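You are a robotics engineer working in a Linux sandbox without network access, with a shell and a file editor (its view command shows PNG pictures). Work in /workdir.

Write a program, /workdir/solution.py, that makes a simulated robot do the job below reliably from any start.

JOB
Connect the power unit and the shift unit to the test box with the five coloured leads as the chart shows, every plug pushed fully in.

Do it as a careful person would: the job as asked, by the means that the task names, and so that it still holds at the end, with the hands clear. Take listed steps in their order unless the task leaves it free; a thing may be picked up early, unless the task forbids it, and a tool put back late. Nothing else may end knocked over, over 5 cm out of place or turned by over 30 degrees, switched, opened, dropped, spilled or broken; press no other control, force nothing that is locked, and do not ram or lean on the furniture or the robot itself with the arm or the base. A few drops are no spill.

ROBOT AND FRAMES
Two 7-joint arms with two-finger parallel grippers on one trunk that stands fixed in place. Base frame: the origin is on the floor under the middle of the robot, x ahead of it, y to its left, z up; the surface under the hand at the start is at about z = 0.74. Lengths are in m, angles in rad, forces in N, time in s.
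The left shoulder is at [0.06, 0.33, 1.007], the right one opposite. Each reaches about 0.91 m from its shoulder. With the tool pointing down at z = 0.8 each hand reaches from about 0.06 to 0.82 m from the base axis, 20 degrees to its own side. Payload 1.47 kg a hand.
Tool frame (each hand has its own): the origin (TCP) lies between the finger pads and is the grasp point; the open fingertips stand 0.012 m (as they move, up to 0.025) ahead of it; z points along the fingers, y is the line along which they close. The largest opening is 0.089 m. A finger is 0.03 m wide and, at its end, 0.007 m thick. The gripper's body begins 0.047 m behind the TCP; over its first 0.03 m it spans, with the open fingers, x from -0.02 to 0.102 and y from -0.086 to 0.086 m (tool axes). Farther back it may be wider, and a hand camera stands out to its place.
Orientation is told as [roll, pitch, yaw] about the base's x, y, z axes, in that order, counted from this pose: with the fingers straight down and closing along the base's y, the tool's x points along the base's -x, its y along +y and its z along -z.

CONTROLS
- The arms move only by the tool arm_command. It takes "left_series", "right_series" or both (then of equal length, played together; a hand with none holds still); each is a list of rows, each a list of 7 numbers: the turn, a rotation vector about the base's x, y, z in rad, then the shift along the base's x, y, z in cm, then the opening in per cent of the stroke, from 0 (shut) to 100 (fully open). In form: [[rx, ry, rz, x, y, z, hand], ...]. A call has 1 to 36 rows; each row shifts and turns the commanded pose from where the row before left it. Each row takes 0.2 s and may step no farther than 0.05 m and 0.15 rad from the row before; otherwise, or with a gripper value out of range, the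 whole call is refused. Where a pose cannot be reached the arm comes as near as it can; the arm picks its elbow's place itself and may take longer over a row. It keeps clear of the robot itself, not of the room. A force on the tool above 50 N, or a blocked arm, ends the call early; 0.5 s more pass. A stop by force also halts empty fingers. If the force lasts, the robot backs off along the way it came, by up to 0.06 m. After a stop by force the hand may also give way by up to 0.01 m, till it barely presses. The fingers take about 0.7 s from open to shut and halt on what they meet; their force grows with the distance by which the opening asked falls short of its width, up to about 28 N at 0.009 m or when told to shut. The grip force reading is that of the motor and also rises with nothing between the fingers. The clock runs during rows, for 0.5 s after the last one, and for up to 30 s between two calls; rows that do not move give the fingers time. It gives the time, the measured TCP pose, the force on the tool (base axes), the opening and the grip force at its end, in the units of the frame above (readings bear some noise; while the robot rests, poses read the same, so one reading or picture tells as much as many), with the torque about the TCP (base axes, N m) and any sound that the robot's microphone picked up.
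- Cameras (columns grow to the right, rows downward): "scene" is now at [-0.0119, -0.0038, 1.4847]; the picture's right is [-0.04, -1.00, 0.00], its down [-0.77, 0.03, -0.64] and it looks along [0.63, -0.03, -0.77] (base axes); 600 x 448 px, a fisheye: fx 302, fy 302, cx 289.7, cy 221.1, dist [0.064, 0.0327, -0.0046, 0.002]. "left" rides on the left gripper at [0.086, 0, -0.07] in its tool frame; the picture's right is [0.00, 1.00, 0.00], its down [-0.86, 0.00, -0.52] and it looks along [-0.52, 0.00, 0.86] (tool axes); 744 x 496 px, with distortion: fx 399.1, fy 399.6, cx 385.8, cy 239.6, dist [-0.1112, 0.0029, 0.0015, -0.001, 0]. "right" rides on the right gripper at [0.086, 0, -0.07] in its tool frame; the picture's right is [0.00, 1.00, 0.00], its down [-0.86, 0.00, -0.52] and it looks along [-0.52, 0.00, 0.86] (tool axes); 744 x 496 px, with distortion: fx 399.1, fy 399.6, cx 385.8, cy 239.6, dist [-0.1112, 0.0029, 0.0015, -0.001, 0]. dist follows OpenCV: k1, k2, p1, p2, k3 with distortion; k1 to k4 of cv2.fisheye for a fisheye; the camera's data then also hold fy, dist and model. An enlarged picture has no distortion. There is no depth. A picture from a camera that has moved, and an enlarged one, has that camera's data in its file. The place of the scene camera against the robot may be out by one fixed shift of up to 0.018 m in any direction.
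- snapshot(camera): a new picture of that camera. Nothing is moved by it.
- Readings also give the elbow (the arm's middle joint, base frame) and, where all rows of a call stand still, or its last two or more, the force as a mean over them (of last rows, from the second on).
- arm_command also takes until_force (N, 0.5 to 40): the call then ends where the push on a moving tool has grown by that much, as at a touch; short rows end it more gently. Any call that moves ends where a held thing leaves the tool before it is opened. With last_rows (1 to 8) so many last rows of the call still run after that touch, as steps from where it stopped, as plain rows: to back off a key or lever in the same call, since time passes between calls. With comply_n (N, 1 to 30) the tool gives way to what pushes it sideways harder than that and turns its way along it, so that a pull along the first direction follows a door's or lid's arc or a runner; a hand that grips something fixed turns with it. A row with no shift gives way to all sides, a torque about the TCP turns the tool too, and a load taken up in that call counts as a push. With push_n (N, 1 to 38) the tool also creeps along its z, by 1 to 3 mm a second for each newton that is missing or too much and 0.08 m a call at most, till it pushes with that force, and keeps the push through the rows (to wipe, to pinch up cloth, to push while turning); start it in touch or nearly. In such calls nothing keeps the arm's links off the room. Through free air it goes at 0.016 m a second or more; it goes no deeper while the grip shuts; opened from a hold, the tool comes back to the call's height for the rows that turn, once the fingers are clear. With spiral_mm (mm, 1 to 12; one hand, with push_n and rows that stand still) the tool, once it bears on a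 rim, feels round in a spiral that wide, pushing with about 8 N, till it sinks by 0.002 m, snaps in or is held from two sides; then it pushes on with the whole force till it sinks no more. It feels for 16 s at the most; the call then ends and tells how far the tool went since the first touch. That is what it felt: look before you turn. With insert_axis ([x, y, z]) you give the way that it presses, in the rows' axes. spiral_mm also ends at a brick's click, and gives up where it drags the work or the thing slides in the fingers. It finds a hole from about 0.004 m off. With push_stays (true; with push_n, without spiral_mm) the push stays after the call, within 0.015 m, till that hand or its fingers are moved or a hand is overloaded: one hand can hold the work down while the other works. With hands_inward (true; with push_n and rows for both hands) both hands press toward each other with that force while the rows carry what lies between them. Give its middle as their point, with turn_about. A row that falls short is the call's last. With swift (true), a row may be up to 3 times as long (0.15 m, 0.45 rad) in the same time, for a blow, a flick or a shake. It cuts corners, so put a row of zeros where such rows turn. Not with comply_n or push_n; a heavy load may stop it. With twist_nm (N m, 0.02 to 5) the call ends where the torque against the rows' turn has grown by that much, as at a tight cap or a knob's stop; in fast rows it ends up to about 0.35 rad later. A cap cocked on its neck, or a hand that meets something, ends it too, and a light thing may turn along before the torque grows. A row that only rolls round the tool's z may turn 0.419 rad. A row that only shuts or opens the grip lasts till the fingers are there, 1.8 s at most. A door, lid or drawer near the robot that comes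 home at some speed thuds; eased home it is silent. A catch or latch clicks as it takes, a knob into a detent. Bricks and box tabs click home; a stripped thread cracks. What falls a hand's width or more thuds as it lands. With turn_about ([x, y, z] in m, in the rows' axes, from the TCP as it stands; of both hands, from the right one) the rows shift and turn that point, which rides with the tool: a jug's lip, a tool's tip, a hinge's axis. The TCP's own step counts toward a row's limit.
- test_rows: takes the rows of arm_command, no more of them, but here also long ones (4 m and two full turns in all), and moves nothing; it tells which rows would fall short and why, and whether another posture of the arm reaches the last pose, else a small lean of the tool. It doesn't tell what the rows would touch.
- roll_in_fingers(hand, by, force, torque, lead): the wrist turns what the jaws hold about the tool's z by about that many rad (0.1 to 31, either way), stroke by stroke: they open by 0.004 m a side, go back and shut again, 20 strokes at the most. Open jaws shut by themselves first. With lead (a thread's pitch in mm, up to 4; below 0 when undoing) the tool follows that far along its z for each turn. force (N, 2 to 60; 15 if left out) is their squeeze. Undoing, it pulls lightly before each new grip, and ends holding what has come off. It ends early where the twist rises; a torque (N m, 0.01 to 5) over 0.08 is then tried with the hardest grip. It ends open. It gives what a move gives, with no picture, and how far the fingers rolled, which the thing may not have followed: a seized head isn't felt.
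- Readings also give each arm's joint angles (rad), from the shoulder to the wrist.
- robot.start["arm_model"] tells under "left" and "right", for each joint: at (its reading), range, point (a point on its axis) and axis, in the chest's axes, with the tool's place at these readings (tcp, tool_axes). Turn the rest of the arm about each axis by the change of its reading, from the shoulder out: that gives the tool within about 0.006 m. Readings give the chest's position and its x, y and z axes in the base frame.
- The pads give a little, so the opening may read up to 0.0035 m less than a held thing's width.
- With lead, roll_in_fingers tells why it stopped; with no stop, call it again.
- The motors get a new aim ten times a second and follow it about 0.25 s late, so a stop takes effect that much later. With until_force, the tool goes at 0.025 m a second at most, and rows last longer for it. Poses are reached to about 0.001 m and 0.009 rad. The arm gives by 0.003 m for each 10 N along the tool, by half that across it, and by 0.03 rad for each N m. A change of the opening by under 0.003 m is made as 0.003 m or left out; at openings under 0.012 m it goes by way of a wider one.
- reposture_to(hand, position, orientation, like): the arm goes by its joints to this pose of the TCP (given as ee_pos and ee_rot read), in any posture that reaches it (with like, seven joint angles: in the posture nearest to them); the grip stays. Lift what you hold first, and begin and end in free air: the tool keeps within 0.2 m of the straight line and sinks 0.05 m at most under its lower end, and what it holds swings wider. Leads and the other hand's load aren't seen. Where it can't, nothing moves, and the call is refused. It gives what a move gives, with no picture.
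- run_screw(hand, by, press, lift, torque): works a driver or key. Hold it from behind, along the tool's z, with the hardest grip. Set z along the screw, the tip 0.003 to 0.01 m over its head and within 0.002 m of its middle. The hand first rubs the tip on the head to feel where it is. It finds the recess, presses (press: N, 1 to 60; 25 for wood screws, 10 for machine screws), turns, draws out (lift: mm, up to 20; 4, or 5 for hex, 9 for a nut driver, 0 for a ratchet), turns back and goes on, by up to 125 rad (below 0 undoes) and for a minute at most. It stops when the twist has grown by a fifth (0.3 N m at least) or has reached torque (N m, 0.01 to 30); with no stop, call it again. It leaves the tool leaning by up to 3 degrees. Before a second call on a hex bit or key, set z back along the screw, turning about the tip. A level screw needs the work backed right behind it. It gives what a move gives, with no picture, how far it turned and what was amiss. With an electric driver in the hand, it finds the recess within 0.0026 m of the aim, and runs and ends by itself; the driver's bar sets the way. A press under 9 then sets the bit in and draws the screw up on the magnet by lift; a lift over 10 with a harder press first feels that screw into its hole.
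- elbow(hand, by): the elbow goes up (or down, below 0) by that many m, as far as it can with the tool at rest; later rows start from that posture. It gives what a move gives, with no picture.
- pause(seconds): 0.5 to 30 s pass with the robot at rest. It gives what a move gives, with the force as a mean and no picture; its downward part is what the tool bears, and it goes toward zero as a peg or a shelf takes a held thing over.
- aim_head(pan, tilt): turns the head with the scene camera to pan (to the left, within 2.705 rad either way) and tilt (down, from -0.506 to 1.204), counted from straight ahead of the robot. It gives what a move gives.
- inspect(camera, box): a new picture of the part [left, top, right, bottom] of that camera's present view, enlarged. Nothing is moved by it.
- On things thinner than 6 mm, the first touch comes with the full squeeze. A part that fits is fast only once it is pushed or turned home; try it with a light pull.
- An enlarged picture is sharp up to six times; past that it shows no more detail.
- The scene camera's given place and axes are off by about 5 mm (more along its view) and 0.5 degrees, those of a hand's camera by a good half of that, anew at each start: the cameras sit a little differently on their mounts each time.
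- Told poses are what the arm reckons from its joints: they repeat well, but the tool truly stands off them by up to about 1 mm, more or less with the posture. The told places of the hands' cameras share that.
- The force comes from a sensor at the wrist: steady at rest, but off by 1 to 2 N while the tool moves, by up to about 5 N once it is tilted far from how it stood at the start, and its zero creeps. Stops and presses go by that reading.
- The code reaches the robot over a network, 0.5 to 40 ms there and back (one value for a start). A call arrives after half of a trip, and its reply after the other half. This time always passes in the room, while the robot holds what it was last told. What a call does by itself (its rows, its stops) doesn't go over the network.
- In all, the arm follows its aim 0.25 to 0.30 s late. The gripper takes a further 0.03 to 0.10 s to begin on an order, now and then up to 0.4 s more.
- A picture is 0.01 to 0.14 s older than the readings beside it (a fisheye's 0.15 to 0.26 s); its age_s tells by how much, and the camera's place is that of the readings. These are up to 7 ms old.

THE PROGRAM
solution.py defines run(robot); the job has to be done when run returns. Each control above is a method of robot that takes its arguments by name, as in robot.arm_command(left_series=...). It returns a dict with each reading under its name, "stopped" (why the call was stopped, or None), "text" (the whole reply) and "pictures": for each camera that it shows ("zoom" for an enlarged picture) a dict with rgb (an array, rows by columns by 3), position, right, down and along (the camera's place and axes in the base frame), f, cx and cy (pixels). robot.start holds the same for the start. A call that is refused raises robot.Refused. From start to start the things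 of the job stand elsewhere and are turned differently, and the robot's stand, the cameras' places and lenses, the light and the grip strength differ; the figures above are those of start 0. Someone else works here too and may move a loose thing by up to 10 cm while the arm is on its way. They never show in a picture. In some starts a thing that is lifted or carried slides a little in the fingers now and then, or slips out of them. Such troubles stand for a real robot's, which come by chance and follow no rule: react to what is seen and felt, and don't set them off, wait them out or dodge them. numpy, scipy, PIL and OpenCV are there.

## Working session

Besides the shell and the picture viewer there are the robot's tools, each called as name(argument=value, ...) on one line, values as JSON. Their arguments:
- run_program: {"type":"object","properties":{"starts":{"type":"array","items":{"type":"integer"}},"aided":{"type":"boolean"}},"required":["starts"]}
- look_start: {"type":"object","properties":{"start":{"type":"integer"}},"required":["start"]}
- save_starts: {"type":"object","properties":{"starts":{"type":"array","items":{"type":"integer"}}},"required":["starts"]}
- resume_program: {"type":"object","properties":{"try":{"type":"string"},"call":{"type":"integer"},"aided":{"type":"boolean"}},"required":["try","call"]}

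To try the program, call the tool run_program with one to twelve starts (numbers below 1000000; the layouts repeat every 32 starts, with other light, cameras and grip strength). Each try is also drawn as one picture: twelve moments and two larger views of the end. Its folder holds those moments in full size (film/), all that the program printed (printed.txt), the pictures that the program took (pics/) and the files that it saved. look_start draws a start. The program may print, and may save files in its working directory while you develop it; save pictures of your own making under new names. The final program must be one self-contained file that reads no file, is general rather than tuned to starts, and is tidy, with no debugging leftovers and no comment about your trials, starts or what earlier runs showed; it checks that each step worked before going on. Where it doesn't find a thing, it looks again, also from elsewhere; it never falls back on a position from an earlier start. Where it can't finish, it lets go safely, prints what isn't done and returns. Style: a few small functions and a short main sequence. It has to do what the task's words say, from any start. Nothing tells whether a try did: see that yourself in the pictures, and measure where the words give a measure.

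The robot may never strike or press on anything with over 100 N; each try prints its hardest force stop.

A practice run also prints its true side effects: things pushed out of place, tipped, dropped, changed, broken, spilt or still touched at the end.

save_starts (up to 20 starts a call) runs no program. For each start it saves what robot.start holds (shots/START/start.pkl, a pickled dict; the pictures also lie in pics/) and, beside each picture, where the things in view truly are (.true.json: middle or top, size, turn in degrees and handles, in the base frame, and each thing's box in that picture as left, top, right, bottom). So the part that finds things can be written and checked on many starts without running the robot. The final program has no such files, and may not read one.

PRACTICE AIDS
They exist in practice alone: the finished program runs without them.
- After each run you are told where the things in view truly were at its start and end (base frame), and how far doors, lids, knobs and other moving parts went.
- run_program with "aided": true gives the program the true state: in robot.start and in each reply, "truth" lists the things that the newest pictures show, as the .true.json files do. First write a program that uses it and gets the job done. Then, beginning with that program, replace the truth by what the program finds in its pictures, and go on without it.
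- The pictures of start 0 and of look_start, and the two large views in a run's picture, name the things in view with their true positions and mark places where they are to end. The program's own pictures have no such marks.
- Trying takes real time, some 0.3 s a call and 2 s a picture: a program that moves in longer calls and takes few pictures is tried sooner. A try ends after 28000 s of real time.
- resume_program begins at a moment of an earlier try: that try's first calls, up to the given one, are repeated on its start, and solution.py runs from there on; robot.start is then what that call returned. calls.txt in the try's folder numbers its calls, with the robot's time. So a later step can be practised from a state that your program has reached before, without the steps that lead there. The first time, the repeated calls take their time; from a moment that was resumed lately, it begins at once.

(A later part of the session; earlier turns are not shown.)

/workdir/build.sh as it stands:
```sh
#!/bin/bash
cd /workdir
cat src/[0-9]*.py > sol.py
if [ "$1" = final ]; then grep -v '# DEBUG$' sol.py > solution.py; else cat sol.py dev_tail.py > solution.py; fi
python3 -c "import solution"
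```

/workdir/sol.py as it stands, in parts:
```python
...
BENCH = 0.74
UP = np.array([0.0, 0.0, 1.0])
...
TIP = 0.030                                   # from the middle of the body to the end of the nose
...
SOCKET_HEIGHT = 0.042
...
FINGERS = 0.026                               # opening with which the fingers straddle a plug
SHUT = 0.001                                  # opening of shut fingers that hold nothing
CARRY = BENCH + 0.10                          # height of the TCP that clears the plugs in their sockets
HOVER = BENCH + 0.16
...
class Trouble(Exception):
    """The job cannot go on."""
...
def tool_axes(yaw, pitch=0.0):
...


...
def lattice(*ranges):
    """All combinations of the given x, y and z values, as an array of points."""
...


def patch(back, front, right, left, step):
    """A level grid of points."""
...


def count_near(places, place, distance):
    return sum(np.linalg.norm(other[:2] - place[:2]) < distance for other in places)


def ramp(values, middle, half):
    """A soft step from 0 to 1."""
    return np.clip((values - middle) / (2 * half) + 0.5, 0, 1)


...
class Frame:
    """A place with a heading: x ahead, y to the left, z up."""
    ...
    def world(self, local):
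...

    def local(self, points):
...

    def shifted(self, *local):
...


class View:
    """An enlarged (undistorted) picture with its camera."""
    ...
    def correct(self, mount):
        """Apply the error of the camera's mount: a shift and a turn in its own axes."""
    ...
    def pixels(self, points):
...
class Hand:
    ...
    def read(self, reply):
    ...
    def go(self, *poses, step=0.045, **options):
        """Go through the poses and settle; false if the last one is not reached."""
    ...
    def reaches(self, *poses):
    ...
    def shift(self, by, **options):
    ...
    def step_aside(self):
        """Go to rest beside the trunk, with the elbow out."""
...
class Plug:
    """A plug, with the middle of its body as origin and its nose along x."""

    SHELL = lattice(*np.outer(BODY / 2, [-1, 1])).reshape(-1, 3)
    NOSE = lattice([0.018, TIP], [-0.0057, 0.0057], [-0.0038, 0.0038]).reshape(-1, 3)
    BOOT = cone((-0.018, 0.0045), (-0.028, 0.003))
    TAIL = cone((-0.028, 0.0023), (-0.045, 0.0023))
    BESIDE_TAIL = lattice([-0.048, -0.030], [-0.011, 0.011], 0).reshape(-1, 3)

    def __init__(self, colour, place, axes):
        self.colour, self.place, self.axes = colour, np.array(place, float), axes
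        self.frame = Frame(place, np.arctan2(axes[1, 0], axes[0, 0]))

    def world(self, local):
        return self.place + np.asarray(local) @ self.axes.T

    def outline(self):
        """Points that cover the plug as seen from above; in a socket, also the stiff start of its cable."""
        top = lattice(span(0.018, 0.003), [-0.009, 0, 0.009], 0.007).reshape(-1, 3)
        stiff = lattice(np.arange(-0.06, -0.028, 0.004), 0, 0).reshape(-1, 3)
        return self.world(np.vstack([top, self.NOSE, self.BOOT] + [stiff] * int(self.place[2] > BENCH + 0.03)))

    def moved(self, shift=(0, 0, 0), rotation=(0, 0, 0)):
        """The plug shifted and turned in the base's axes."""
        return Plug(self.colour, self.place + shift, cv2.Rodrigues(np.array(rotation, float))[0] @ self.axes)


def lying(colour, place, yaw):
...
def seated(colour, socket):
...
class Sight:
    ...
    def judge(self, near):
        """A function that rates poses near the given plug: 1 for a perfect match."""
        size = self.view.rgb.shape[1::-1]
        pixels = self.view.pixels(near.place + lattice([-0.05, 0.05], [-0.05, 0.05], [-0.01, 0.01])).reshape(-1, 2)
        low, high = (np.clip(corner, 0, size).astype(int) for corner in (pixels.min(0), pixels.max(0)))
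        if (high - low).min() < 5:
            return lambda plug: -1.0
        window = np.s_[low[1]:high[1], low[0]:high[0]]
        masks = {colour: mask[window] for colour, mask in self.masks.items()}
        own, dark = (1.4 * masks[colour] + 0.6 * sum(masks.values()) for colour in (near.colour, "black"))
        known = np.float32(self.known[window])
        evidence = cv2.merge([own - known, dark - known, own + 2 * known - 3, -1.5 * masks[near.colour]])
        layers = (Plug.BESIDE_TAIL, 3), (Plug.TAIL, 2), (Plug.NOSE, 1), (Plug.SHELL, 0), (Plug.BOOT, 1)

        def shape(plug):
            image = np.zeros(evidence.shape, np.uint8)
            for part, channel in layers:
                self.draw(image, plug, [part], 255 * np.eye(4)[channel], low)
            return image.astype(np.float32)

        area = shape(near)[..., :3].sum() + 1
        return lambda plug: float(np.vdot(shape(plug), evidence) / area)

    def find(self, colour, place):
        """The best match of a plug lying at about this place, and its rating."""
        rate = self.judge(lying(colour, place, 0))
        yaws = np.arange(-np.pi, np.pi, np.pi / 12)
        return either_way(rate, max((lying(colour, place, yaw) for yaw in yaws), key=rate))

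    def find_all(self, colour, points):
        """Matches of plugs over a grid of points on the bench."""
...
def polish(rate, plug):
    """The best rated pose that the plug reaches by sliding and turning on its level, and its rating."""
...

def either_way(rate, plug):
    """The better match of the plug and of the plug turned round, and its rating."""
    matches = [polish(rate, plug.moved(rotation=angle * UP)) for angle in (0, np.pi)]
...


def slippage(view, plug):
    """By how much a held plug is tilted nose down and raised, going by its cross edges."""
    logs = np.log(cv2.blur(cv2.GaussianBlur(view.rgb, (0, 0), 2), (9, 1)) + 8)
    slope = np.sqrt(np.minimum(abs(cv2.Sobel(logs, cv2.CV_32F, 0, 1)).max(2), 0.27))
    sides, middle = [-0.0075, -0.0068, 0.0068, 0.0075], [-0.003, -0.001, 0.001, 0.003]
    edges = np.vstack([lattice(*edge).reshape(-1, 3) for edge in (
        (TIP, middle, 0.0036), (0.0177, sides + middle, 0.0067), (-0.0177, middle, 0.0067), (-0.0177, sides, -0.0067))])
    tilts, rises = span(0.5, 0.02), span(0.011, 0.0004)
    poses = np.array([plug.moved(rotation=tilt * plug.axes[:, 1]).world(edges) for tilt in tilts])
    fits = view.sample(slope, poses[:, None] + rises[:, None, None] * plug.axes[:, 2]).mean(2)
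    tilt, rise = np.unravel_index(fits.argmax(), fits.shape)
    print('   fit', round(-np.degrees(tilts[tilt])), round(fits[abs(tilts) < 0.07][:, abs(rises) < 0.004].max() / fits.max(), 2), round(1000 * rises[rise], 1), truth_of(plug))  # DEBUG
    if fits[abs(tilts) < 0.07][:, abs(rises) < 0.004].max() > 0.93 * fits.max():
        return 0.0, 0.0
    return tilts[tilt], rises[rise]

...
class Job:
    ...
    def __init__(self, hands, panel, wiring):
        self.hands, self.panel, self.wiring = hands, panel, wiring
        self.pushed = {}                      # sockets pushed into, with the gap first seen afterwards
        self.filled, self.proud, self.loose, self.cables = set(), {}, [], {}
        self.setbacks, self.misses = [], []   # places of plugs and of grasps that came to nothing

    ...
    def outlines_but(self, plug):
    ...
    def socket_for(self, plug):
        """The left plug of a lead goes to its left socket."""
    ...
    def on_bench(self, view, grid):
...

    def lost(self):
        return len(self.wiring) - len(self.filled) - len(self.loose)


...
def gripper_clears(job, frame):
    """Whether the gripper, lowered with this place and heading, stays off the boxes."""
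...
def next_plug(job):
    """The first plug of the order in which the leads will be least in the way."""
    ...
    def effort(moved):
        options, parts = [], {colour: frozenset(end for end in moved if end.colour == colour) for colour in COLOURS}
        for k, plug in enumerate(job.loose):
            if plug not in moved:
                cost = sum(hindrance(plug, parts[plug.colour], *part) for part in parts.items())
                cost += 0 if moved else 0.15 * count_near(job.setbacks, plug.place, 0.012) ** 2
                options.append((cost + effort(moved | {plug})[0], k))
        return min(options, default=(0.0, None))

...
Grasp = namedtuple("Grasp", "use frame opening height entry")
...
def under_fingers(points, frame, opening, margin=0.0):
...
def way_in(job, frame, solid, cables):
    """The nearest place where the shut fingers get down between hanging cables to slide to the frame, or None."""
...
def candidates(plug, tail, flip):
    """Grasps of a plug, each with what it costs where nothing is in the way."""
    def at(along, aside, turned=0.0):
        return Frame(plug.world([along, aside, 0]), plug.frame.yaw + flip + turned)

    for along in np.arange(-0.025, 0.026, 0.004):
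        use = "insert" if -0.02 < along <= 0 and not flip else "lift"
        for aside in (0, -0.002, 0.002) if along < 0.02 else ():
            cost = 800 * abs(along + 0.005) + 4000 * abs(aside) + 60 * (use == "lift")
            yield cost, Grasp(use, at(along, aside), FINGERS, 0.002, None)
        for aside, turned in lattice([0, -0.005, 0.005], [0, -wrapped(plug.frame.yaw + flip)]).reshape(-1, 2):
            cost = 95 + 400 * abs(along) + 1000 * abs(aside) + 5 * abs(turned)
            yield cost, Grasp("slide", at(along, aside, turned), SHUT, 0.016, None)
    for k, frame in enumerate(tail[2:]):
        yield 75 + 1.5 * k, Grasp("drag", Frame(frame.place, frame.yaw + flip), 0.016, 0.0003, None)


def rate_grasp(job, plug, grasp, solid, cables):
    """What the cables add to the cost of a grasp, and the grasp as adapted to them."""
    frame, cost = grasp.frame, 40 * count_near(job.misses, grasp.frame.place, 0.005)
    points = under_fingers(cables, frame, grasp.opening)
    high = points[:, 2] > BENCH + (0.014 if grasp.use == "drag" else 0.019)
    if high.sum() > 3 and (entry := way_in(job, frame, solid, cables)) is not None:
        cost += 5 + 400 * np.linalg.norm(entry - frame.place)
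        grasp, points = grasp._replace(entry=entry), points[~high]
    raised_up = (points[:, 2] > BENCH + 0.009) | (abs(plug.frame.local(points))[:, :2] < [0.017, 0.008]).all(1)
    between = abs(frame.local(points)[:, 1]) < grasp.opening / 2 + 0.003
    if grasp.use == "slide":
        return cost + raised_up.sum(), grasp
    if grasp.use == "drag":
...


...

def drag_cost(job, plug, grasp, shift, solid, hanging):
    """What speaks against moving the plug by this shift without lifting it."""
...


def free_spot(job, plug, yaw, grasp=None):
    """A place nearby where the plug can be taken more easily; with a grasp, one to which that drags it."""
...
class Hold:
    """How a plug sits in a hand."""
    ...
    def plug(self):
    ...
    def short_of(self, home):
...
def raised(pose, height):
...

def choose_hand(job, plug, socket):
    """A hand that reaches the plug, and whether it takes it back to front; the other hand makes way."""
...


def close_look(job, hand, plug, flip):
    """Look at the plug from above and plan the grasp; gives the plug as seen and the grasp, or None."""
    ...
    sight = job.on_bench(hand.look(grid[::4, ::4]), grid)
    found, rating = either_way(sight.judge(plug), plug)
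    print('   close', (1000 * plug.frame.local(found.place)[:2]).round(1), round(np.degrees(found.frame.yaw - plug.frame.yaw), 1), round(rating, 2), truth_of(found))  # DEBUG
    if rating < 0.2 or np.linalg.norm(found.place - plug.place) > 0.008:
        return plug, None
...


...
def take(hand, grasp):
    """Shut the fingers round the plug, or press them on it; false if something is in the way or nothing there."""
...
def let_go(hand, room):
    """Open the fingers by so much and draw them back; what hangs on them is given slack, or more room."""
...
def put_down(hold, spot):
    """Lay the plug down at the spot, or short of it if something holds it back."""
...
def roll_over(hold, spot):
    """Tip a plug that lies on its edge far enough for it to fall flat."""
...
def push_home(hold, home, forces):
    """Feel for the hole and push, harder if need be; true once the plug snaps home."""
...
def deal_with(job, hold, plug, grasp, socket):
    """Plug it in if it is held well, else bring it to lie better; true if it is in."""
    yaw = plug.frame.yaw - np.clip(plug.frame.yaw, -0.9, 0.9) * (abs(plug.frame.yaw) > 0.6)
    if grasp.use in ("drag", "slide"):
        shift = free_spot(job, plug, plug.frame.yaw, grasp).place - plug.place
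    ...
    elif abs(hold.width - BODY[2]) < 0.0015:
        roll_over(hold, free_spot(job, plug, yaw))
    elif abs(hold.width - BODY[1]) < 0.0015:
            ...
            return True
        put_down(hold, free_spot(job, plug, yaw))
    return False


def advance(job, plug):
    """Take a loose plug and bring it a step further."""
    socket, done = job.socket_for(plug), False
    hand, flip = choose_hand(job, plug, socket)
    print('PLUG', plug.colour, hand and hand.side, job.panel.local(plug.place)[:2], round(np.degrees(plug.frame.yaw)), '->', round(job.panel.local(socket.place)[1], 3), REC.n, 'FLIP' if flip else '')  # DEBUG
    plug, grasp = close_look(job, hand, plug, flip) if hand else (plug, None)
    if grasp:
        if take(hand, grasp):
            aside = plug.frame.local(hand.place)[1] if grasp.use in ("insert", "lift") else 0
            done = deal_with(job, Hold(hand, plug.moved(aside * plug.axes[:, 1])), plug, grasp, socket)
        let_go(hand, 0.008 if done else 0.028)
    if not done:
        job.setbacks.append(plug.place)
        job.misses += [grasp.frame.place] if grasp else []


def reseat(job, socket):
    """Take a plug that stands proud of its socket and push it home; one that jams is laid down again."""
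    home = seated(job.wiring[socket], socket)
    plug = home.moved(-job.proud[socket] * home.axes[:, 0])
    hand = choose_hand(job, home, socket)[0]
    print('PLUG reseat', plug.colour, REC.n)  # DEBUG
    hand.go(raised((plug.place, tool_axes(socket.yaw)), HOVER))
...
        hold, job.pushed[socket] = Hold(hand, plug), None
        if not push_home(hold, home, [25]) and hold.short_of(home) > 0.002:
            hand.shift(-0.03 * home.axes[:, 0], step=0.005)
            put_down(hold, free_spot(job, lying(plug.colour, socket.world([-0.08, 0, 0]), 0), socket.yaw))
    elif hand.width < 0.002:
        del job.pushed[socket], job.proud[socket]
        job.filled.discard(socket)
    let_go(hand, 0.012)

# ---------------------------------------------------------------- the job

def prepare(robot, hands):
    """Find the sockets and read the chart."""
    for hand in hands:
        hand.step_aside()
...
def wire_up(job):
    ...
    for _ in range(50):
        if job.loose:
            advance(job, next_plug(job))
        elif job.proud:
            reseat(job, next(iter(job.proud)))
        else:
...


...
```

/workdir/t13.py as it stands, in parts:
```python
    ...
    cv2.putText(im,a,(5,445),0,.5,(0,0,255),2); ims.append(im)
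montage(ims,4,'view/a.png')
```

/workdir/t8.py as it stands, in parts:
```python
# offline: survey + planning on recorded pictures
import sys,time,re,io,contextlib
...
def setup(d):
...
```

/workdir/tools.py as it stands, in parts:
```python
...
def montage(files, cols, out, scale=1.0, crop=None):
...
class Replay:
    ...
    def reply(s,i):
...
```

resume_program(try="028_start14", call=207, aided=true)

```text
start 14: the program ran to its end; ended at 377 s after 4 calls; force stops 0; side effects: tb white lead b is still touched; picture: runs/029_start14/film.png
truly, at the start (base frame, m): red lead middle [0.353, 0.184, 0.743]; red plug middle [0.468, 0.229, 0.747], turned -82.0 degrees; red plug middle [0.476, 0.173, 0.747], turned -82.0 degrees; yellow lead middle [0.377, 0.061, 0.743]; yellow plug middle [0.486, 0.115, 0.747], turned -74.0 degrees; yellow plug middle [0.501, 0.062, 0.747], turned -81.0 degrees; blue lead middle [0.383, -0.059, 0.743]; blue plug middle [0.507, -0.07, 0.747], turned -81.0 degrees; blue plug middle [0.496, -0.014, 0.747], turned -85.0 degrees; white lead middle [0.408, -0.2, 0.744]; white plug middle [0.538, -0.193, 0.747], turned -78.0 degrees; white plug middle [0.508, -0.142, 0.747], turned -79.0 degrees; black lead middle [0.395, -0.239, 0.744]; black plug middle [0.499, -0.31, 0.747], turned -110.0 degrees; black plug middle [0.515, -0.25, 0.747], turned -111.0 degrees
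truly, at the end (base frame, m): red lead middle [0.353, 0.184, 0.743]; red plug middle [0.468, 0.229, 0.747], turned -82.0 degrees; red plug middle [0.476, 0.173, 0.747], turned -82.0 degrees; yellow lead middle [0.377, 0.061, 0.743]; yellow plug middle [0.486, 0.115, 0.747], turned -74.0 degrees; yellow plug middle [0.501, 0.062, 0.747], turned -81.0 degrees; blue lead middle [0.456, -0.16, 0.783]; blue plug middle [0.563, -0.244, 0.782], turned -91.0 degrees; blue plug middle [0.562, -0.051, 0.783], turned -87.0 degrees; white lead middle [0.457, -0.214, 0.783]; white plug middle [0.563, -0.344, 0.782], turned -91.0 degrees; white plug middle [0.533, -0.088, 0.814], turned -83.0 degrees; black lead middle [0.45, -0.219, 0.762]; black plug middle [0.563, -0.295, 0.782], turned -90.0 degrees; black plug middle [0.563, -0.14, 0.782], turned -89.0 degrees
! left hand would fall short: row 10 (row 10: joint 1 at its end (1 is at the shoulder); short by 0.009 m and 0.14 rad; another posture of the arm reaches the last pose)
! False [ 0.5211 -0.0889  0.8399]
! [3.065, -1.344, -1.611, 1.415, -1.34, 1.567, -1.672] [0.3489, 0.3, 1.071] [ 0.521  -0.0889  0.8402]
! False [ 0.5227 -0.0888  0.8346] [0.35, 0.3012, 1.068]
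```

```bash
cd /workdir && cat > ed.py <<'E'
def sub(f,a,b):
    s=open(f).read(); assert s.count(a)==1,(f,a,s.count(a)); open(f,'w').write(s.replace(a,b))
def between(f,a,b,new):
    s=open(f).read(); i=s.index(a); j=s.index(b,i) if b else len(s); open(f,'w').write(s[:i]+new+s[j:])
B,PA,C,P,L,H,M=('src/%s.py'%n for n in ('10_base','20_panel','30_chart','40_plugs','50_plan','60_hands','90_main'))
E
cat t10.py | head -30; python3 t14.py 028 2>&1 | awk 'NR==1 || !/start14 ([2-9][0-9][0-9]) /' | head; python3 - <<'E'
from ed import *
sub(P,'    BESIDE_TAIL = lattice([-0.048, -0.030], [-0.011, 0.011], 0).reshape(-1, 3)','    AROUND = lattice([-0.048, TIP], [-0.013, 0.013], 0).reshape(-1, 3)')
sub(P,'''        evidence = cv2.merge([own - known, dark - known, own + 2 * known - 3, -1.5 * masks[near.colour]])
        layers = (Plug.BESIDE_TAIL, 3),''','''        evidence = cv2.merge([own - known, dark - known, own + 2 * known - 3, -masks[near.colour]])
        layers = (Plug.AROUND, 3),''')
between(P,'def either_way(','def slippage(','''def best_match(rate, plug):
    """The best match at or beside the plug, either way round, and its rating."""
    seeds = [plug.moved(aside * plug.axes[:, 1], angle * UP) for aside in (0, -0.008, 0.008) for angle in (0, np.pi)]
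    return max((polish(rate, seed) for seed in seeds), key=lambda match: match[1] + 0.05 * np.cos(match[0].frame.yaw))


''')
sub(P,'return either_way(rate','return best_match(rate')
sub(H,'either_way(sight','best_match(sight')
sub(H,'np.linalg.norm(found.place - plug.place) > 0.008','np.linalg.norm(found.place - plug.place) > 0.016')
E
./build.sh; time python3 t14.py 028 2>&1 | awk 'NR==1 || !/start14 ([2-9][0-9][0-9]) /' | head -20;  python3 t14.py 022 2>&1 | cut -c1-120 | awk 'NR==1 || !/start1 (2[3-9][0-9]|[3-9][0-9][0-9]) /' | head -30
```

```text
import re,glob,numpy as np,sys,collections
rows=[]
for d in sorted(glob.glob('runs/%s_*'%sys.argv[1])):
    for l in open(d+'/log.txt'):
        m=re.match(r'\s*check (\w+) (\S+) (\S+) (\S+) truth d=\[(.*?)\] dyaw=(\S+) tilt=(\d+)',l)
        if m: rows.append((d[5:],m[1],float(m[2]),float(m[3]),float(m[4]),*map(float,m[5].split()),float(m[6]),float(m[7])))
g=collections.defaultdict(list)
for r in rows:
    if abs(r[5])<15: g[r[0],r[1]].append(r[2:])
for k,v in g.items():
    v=np.array(v); print(k,len(v),'gap',v[:,0].min(),v[:,0].max(),'aside',v[:,1].min(),v[:,1].max(),'rate',v[:,2].min(),'true dx',v[:,3].min(),v[:,3].max())
410
028_start46 85 black missed [-0.035, -0.306]
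028_start46 85 black [-8.0, -10.0] -42
028_start46 119 black missed [-0.035, -0.306]
028_start46 119 black [-8.0, -10.0] -44
028_start46 139 black missed [-0.035, -0.306]
028_start46 139 black missed [-0.063, -0.31]
028_start46 160 black missed [-0.035, -0.306]
028_start46 160 black [-8.0, -10.0] -43
028_start46 181 black missed [-0.035, -0.306]
410
028_start46 85 black [-5.0, -15.0] -26
028_start46 85 black missed [-0.035, -0.306]
028_start46 119 black missed [-0.035, -0.306]
028_start46 119 black missed [-0.063, -0.31]
028_start46 139 black missed [-0.063, -0.31]
028_start46 139 black missed [-0.035, -0.306]
028_start46 160 black [13.0, 2.0] 2
028_start46 160 black missed [-0.063, -0.31]
028_start46 181 black missed [-0.035, -0.306]
028_start46 181 black [-5.0, -15.0] -27
028_start46 202 black missed [-0.063, -0.31]
028_start46 202 black [15.0, 2.0] 2
028_start46 223 black [-5.0, -15.0] -28
028_start46 223 black missed [-0.035, -0.306]
028_start46 244 black [3.0, 11.0] 139
028_start46 244 black missed [-0.035, -0.306]
028_start46 311 black [-1.0, -5.0] -7
028_start46 350 black [1.0, -9.0] -11
705
022_start14 115 white [-9.0, -1.0] -93
022_start14 181 white [-8.0, -0.0] -170
022_start14 210 white missed [-0.182, -0.054]
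022_start14 225 white [-7.0, -1.0] -179
022_start14 242 white missed [-0.173, -0.064]
022_start14 271 white [-8.0, -0.0] 177
022_start14 292 white [-8.0, -1.0] 177
022_start14 323 white [-8.0, -1.0] 177
022_start14 344 white [-8.0, -1.0] 177
022_start14 365 white [-8.0, -1.0] 177
022_start14 389 white [-8.0, -1.0] 177
022_start14 414 white missed [-0.194, -0.076]
022_start14 435 white [-10.0, -1.0] -178
022_start14 456 white [-11.0, -2.0] 175
022_start14 474 white [-10.0, -2.0] 177
022_start14 516 white [3.0, -4.0] 20
022_start14 538 white [-10.0, 0.0] 176
022_start14 558 white [-11.0, 0.0] 175
022_start14 576 white [-11.0, 1.0] 174
022_start14 592 white [-10.0, 1.0] 174
022_start14 613 white [-11.0, 1.0] 174
022_start14 635 white [-11.0, 0.0] 85
022_start14 666 white [-11.0, 0.0] 86
022_start14 729 white [-11.0, 1.0] 86
022_start14 746 white [-12.0, 1.0] 88
022_start15 128 black [12.0, -6.0] -8
real	0m44.629s
user	1m12.916s
sys	0m3.133s
```

```bash
cd /workdir && python3 - <<'E' 2>&1 | tail -12
from t8 import *
r,job=setup('028_start46'); ks=sorted(r.file); ims=[]
for n in (85,139):
    a,b=[(a,b) for a,b in zip(ks,ks[1:]) if b==a+1 and r.log[a][1]['camera']=='left' and r.log[b][1]['camera']=='right' and b<n][-1]
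    truth=[t for t in r.log[b][2]['truth'] if t['name'].endswith('plug')]
    job.filled={s for s in job.wiring if any(np.linalg.norm(s.place-t['centre'])<0.02 for t in truth)}
    grid=job.panel.world(patch(-0.30,-0.012,-0.02,0.56,0.002)*[1,-1,1])
    s=job.on_bench(View(r.reply(b)['pictures']['zoom']).correct(job.hands[1].mount),grid)
    im=np.uint8(cv2.cvtColor(np.float32(s.masks['black']*200+40*~s.known),cv2.COLOR_GRAY2BGR))
    for t in truth:
        if t['name']=='black plug':
            yaw=np.radians(t['yaw']+90); p=lying('black',Frame(t['centre'],yaw).world([-0.006,0,0]),yaw)
            q,x=polish(s.judge(p),p); print(n,'true',job.panel.local(p.place)[:2],t['yaw']+90,round(s.judge(p)(p),2),round(x,2),round(np.degrees(q.frame.yaw)))
            c=s.view.pixels(p.place).astype(int)
    for p,x in s.find_all('black',grid):
        print('found',job.panel.local(p.place)[:2],round(np.degrees(p.frame.yaw)),round(x,2))
        for part in (Plug.SHELL,Plug.NOSE,Plug.TAIL): cv2.polylines(im,[cv2.convexHull(np.int32(s.view.pixels(p.world(part))))],True,(0,0,255))
    w=np.s_[max(c[1]-110,0):c[1]+110,max(c[0]-110,0):c[0]+110]
    ims+=[s.view.rgb[w][::-1,::-1,::-1].astype(np.uint8),im[w][::-1,::-1]]
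montage(ims,4,'view/a.png',1.6)
E
```

```text
85 true [-0.068 -0.307] -30.0 0.46 0.48 -30
85 true [-0.04  -0.303] -34.0 0.27 0.43 -36
found [-0.063 -0.295] -4 0.48
139 true [-0.068 -0.307] -30.0 0.44 0.47 -30
139 true [-0.04  -0.303] -34.0 0.28 0.46 -36
found [-0.063 -0.295] -2 0.52
```

View /workdir/view/a.png

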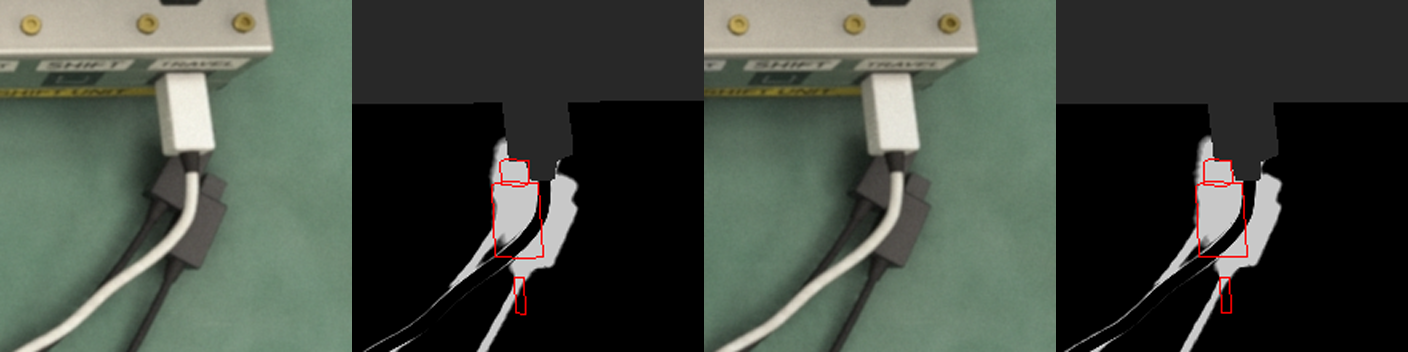

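```bash
cd /workdir && python3 - <<'E'
from ed import *
sub(P,'    AROUND = lattice([-0.048, TIP], [-0.013, 0.013], 0).reshape(-1, 3)','    BESIDE_TAIL = lattice([-0.048, -0.030], [-0.011, 0.011], 0).reshape(-1, 3)')
sub(P,'''-masks[near.colour]])
        layers = (Plug.AROUND, 3),''','''-1.5 * masks[near.colour]])
        layers = (Plug.BESIDE_TAIL, 3),''')
between(P,'def best_match(','def slippage(','''def either_way(rate, plug):
    """The better match of the plug and of the plug turned round, and its rating."""
    matches = [polish(rate, plug.moved(rotation=angle * UP)) for angle in (0, np.pi)]
    return max(matches, key=lambda match: match[1] + 0.05 * np.cos(match[0].frame.yaw))


''')
sub(P,'return best_match(rate','return either_way(rate')
sub(H,'best_match(sight','either_way(sight')

sub(L,"self.setbacks, self.misses = [], []   # places of plugs and of grasps that came to nothing","self.setbacks = []                    # for each attempt that didn't plug in: the plug and the grasp")
sub(L,'''    def lost(self):
''','''    def tried(self, plug):
        """The grasps that came to nothing on this plug about where it lies now."""
        return [grasp for earlier, grasp in self.setbacks
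                if earlier.colour == plug.colour and np.linalg.norm(earlier.place - plug.place) < 0.018]

    def lost(self):
''')
sub(L,"0.15 * count_near(job.setbacks, plug.place, 0.012) ** 2","0.15 * len(job.tried(plug)) ** 2")
between(L,'def rate_grasp(','def drag_cost(','''def approaches(job, grasp, solid, cables):
    """The grasp made straight down and, under hanging cables, from beside; each with the cable points it meets."""
    points = under_fingers(cables, grasp.frame, grasp.opening)
    yield grasp, points
    high = points[:, 2] > BENCH + (0.014 if grasp.use == "drag" else 0.019)
    if high.sum() > 3 and (entry := way_in(job, grasp.frame, solid, cables)) is not None:
        yield grasp._replace(entry=entry), points[~high]


def cable_cost(plug, grasp, met, cables):
    """What the cables add to the cost of a grasp; none of them may be caught between the fingers."""
    cost = 0 if grasp.entry is None else 5 + 400 * np.linalg.norm(grasp.entry - grasp.frame.place)
    off_bench = (met[:, 2] > BENCH + 0.009) | (abs(plug.frame.local(met))[:, :2] < [0.017, 0.008]).all(1)
    between = abs(grasp.frame.local(met)[:, 1]) < grasp.opening / 2 + 0.003
    if grasp.use == "slide":
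        return cost + off_bench.sum()
    if grasp.use == "drag":
        cost += 0.5 * min(len(under_fingers(cables, grasp.frame, grasp.opening, 0.008)), 100)
    caught = (between & (off_bench | (grasp.use == "drag"))).sum()
    return cost + 300 * (caught > 3) + caught + (0.1 + 0.3 * off_bench).sum()


def plan_grasp(job, plug, tail, cables, flip):
    """The cheapest grasp that has room, or None; a kind of grasp that failed here costs more."""
    solid, least, best = job.outlines_but(plug), 300, None
    failed = [(grasp.use, grasp.entry is None) for grasp in job.tried(plug) if grasp]
    for base, plain in sorted(candidates(plug, tail, flip), key=lambda candidate: candidate[0]):
        if base >= least or len(under_fingers(solid, plain.frame, plain.opening)) or not gripper_clears(job, plain.frame):
            continue
        for grasp, met in approaches(job, plain, solid, cables):
            cost = base + cable_cost(plug, grasp, met, cables) + 40 * failed.count((grasp.use, grasp.entry is None))
            if cost < least:
                over_cable = grasp.opening == FINGERS and len(met) > 3
                least, best = cost, grasp._replace(height=0.0055) if over_cable else grasp
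    print('   grasp', best and (round(least), *(1000 * plug.frame.local(best.frame.place)[:2]).round().tolist(), best.entry is not None and (1000 * best.frame.local(best.entry)[:2]).round().tolist(), 'ok' if best.use == 'insert' else best.use), len(tail))  # DEBUG
    return best


def blocker(job, plug):
    """The filled socket whose plug has to make way because this plug can't be got at, or None."""
    tried = job.tried(plug)
    if len(tried) + 2 * sum(grasp is None for grasp in tried) < 4:
        return None
    gaps = {socket: np.linalg.norm((socket.world([-0.05, 0, 0]) - plug.place)[:2]) for socket in job.filled}
    return min((socket for socket in gaps if gaps[socket] < 0.06), key=gaps.get, default=None)


''')
sub(L,'''"insert" if -0.02 < along <= 0 and not flip else "lift"''','''"insert" if -0.02 < along <= 0 and abs(plug.frame.yaw) < ASKEW and not flip else "lift"''')
sub(B,'CARRY = BENCH','ASKEW = 1.2                                   # a plug turned farther than this is first laid straighter\nCARRY = BENCH')
between(B,'def count_near(','def ramp(','')

between(H,'def choose_hand(','def close_look(','''def straighter(plug):
    """The heading with which to lay a plug down again."""
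    yaw = plug.frame.yaw
    return yaw - np.clip(yaw, -0.9, 0.9) * (abs(yaw) > 0.6)


def choose_hand(job, plug, socket):
    """A hand that reaches the plug, and whether it takes it back to front; the other hand makes way."""
    lean = plug.place[1] + socket.place[1] + 0.2 * plug.frame.yaw
    hands = sorted(job.hands, key=lambda hand: -hand.sign * lean)
    onward = seated(plug.colour, socket) if abs(plug.frame.yaw) < ASKEW else lying("", plug.place, straighter(plug))
    for stations in ([plug, onward], [plug]):
        for flip in (0, np.pi) if abs(plug.frame.yaw) < 1.65 else (np.pi, 0):
            poses = [(station.place + 0.02 * UP, tool_axes(station.frame.yaw + flip)) for station in stations]
            for hand, other in (hands, hands[::-1]):
                other.step_aside()
                if hand.reaches(*(way for pose in poses for way in (raised(pose, HOVER), pose))):
                    return hand, flip
    return None, 0


''')
sub(H,'''    yaw = plug.frame.yaw - np.clip(plug.frame.yaw, -0.9, 0.9) * (abs(plug.frame.yaw) > 0.6)
    if grasp.use in''','''    if grasp.use in''')
sub(H,'roll_over(hold, free_spot(job, plug, yaw))','roll_over(hold, free_spot(job, plug, straighter(plug)))')
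sub(H,'put_down(hold, free_spot(job, plug, yaw))','put_down(hold, free_spot(job, plug, straighter(plug)))')
between(H,'def advance(',None,'''def advance(job, plug):
    """Take a loose plug and bring it a step further."""
    socket, done = job.socket_for(plug), False
    hand, flip = choose_hand(job, plug, socket)
    print('PLUG', plug.colour, hand and hand.side, job.panel.local(plug.place)[:2], round(np.degrees(plug.frame.yaw)), '->', round(job.panel.local(socket.place)[1], 3), REC.n, 'FLIP' if flip else '')  # DEBUG
    seen, grasp = close_look(job, hand, plug, flip) if hand else (plug, None)
    if grasp:
        if take(hand, grasp):
            aside = seen.frame.local(hand.place)[1] if grasp.use in ("insert", "lift") else 0
            done = deal_with(job, Hold(hand, seen.moved(aside * seen.axes[:, 1])), seen, grasp, socket)
        let_go(hand, 0.008 if done else 0.028)
    if not done:
        job.setbacks.append((plug, grasp))


def redo(job, socket, take_out=False):
    """Push the plug in a socket home again; if it jams, or has to make way, lay it down instead."""
    home = seated(job.wiring[socket], socket)
    plug = home.moved(-job.proud.get(socket, 0) * home.axes[:, 0])
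    hand = choose_hand(job, home, socket)[0]
    print('PLUG', 'unplug' if take_out else 'reseat', plug.colour, REC.n)  # DEBUG
    if hand is None:
        raise Trouble(f"no hand reaches the {plug.colour} plug in its socket")
    hand.go(raised((plug.place, tool_axes(socket.yaw)), HOVER))
    if take(hand, Grasp("insert", plug.frame.shifted(-0.006, 0, 0), 0.032, SOCKET_HEIGHT - 0.005, None)):
        hold, job.pushed[socket] = Hold(hand, plug), None
        if take_out or (not push_home(hold, home, [25]) and hold.short_of(home) > 0.002):
            hand.shift(-0.03 * home.axes[:, 0], step=0.003)
            job.filled.discard(socket)
            spot = free_spot(job, lying(plug.colour, socket.world([-0.08, 0, 0]), 0), socket.yaw)
            put_down(hold, spot)
            job.setbacks = [(spot, None)] * 2 * take_out
    elif hand.width < 0.002:
        del job.pushed[socket]
        job.filled.discard(socket)
        job.proud.pop(socket, None)
    let_go(hand, 0.012 if socket in job.filled else 0.028)
''')
sub(M,'''        if job.loose:
            advance(job, next_plug(job))
        elif job.proud:
            reseat(job, next(iter(job.proud)))''','''        blockers = [socket for plug in job.loose if (socket := blocker(job, plug))]
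        if blockers:
            redo(job, blockers[0], take_out=True)
        elif job.loose:
            advance(job, next_plug(job))
        elif job.proud:
            redo(job, next(iter(job.proud)))''')
E
grep -n "count_near\|misses" src/*.py
```

```text
(no output)
```

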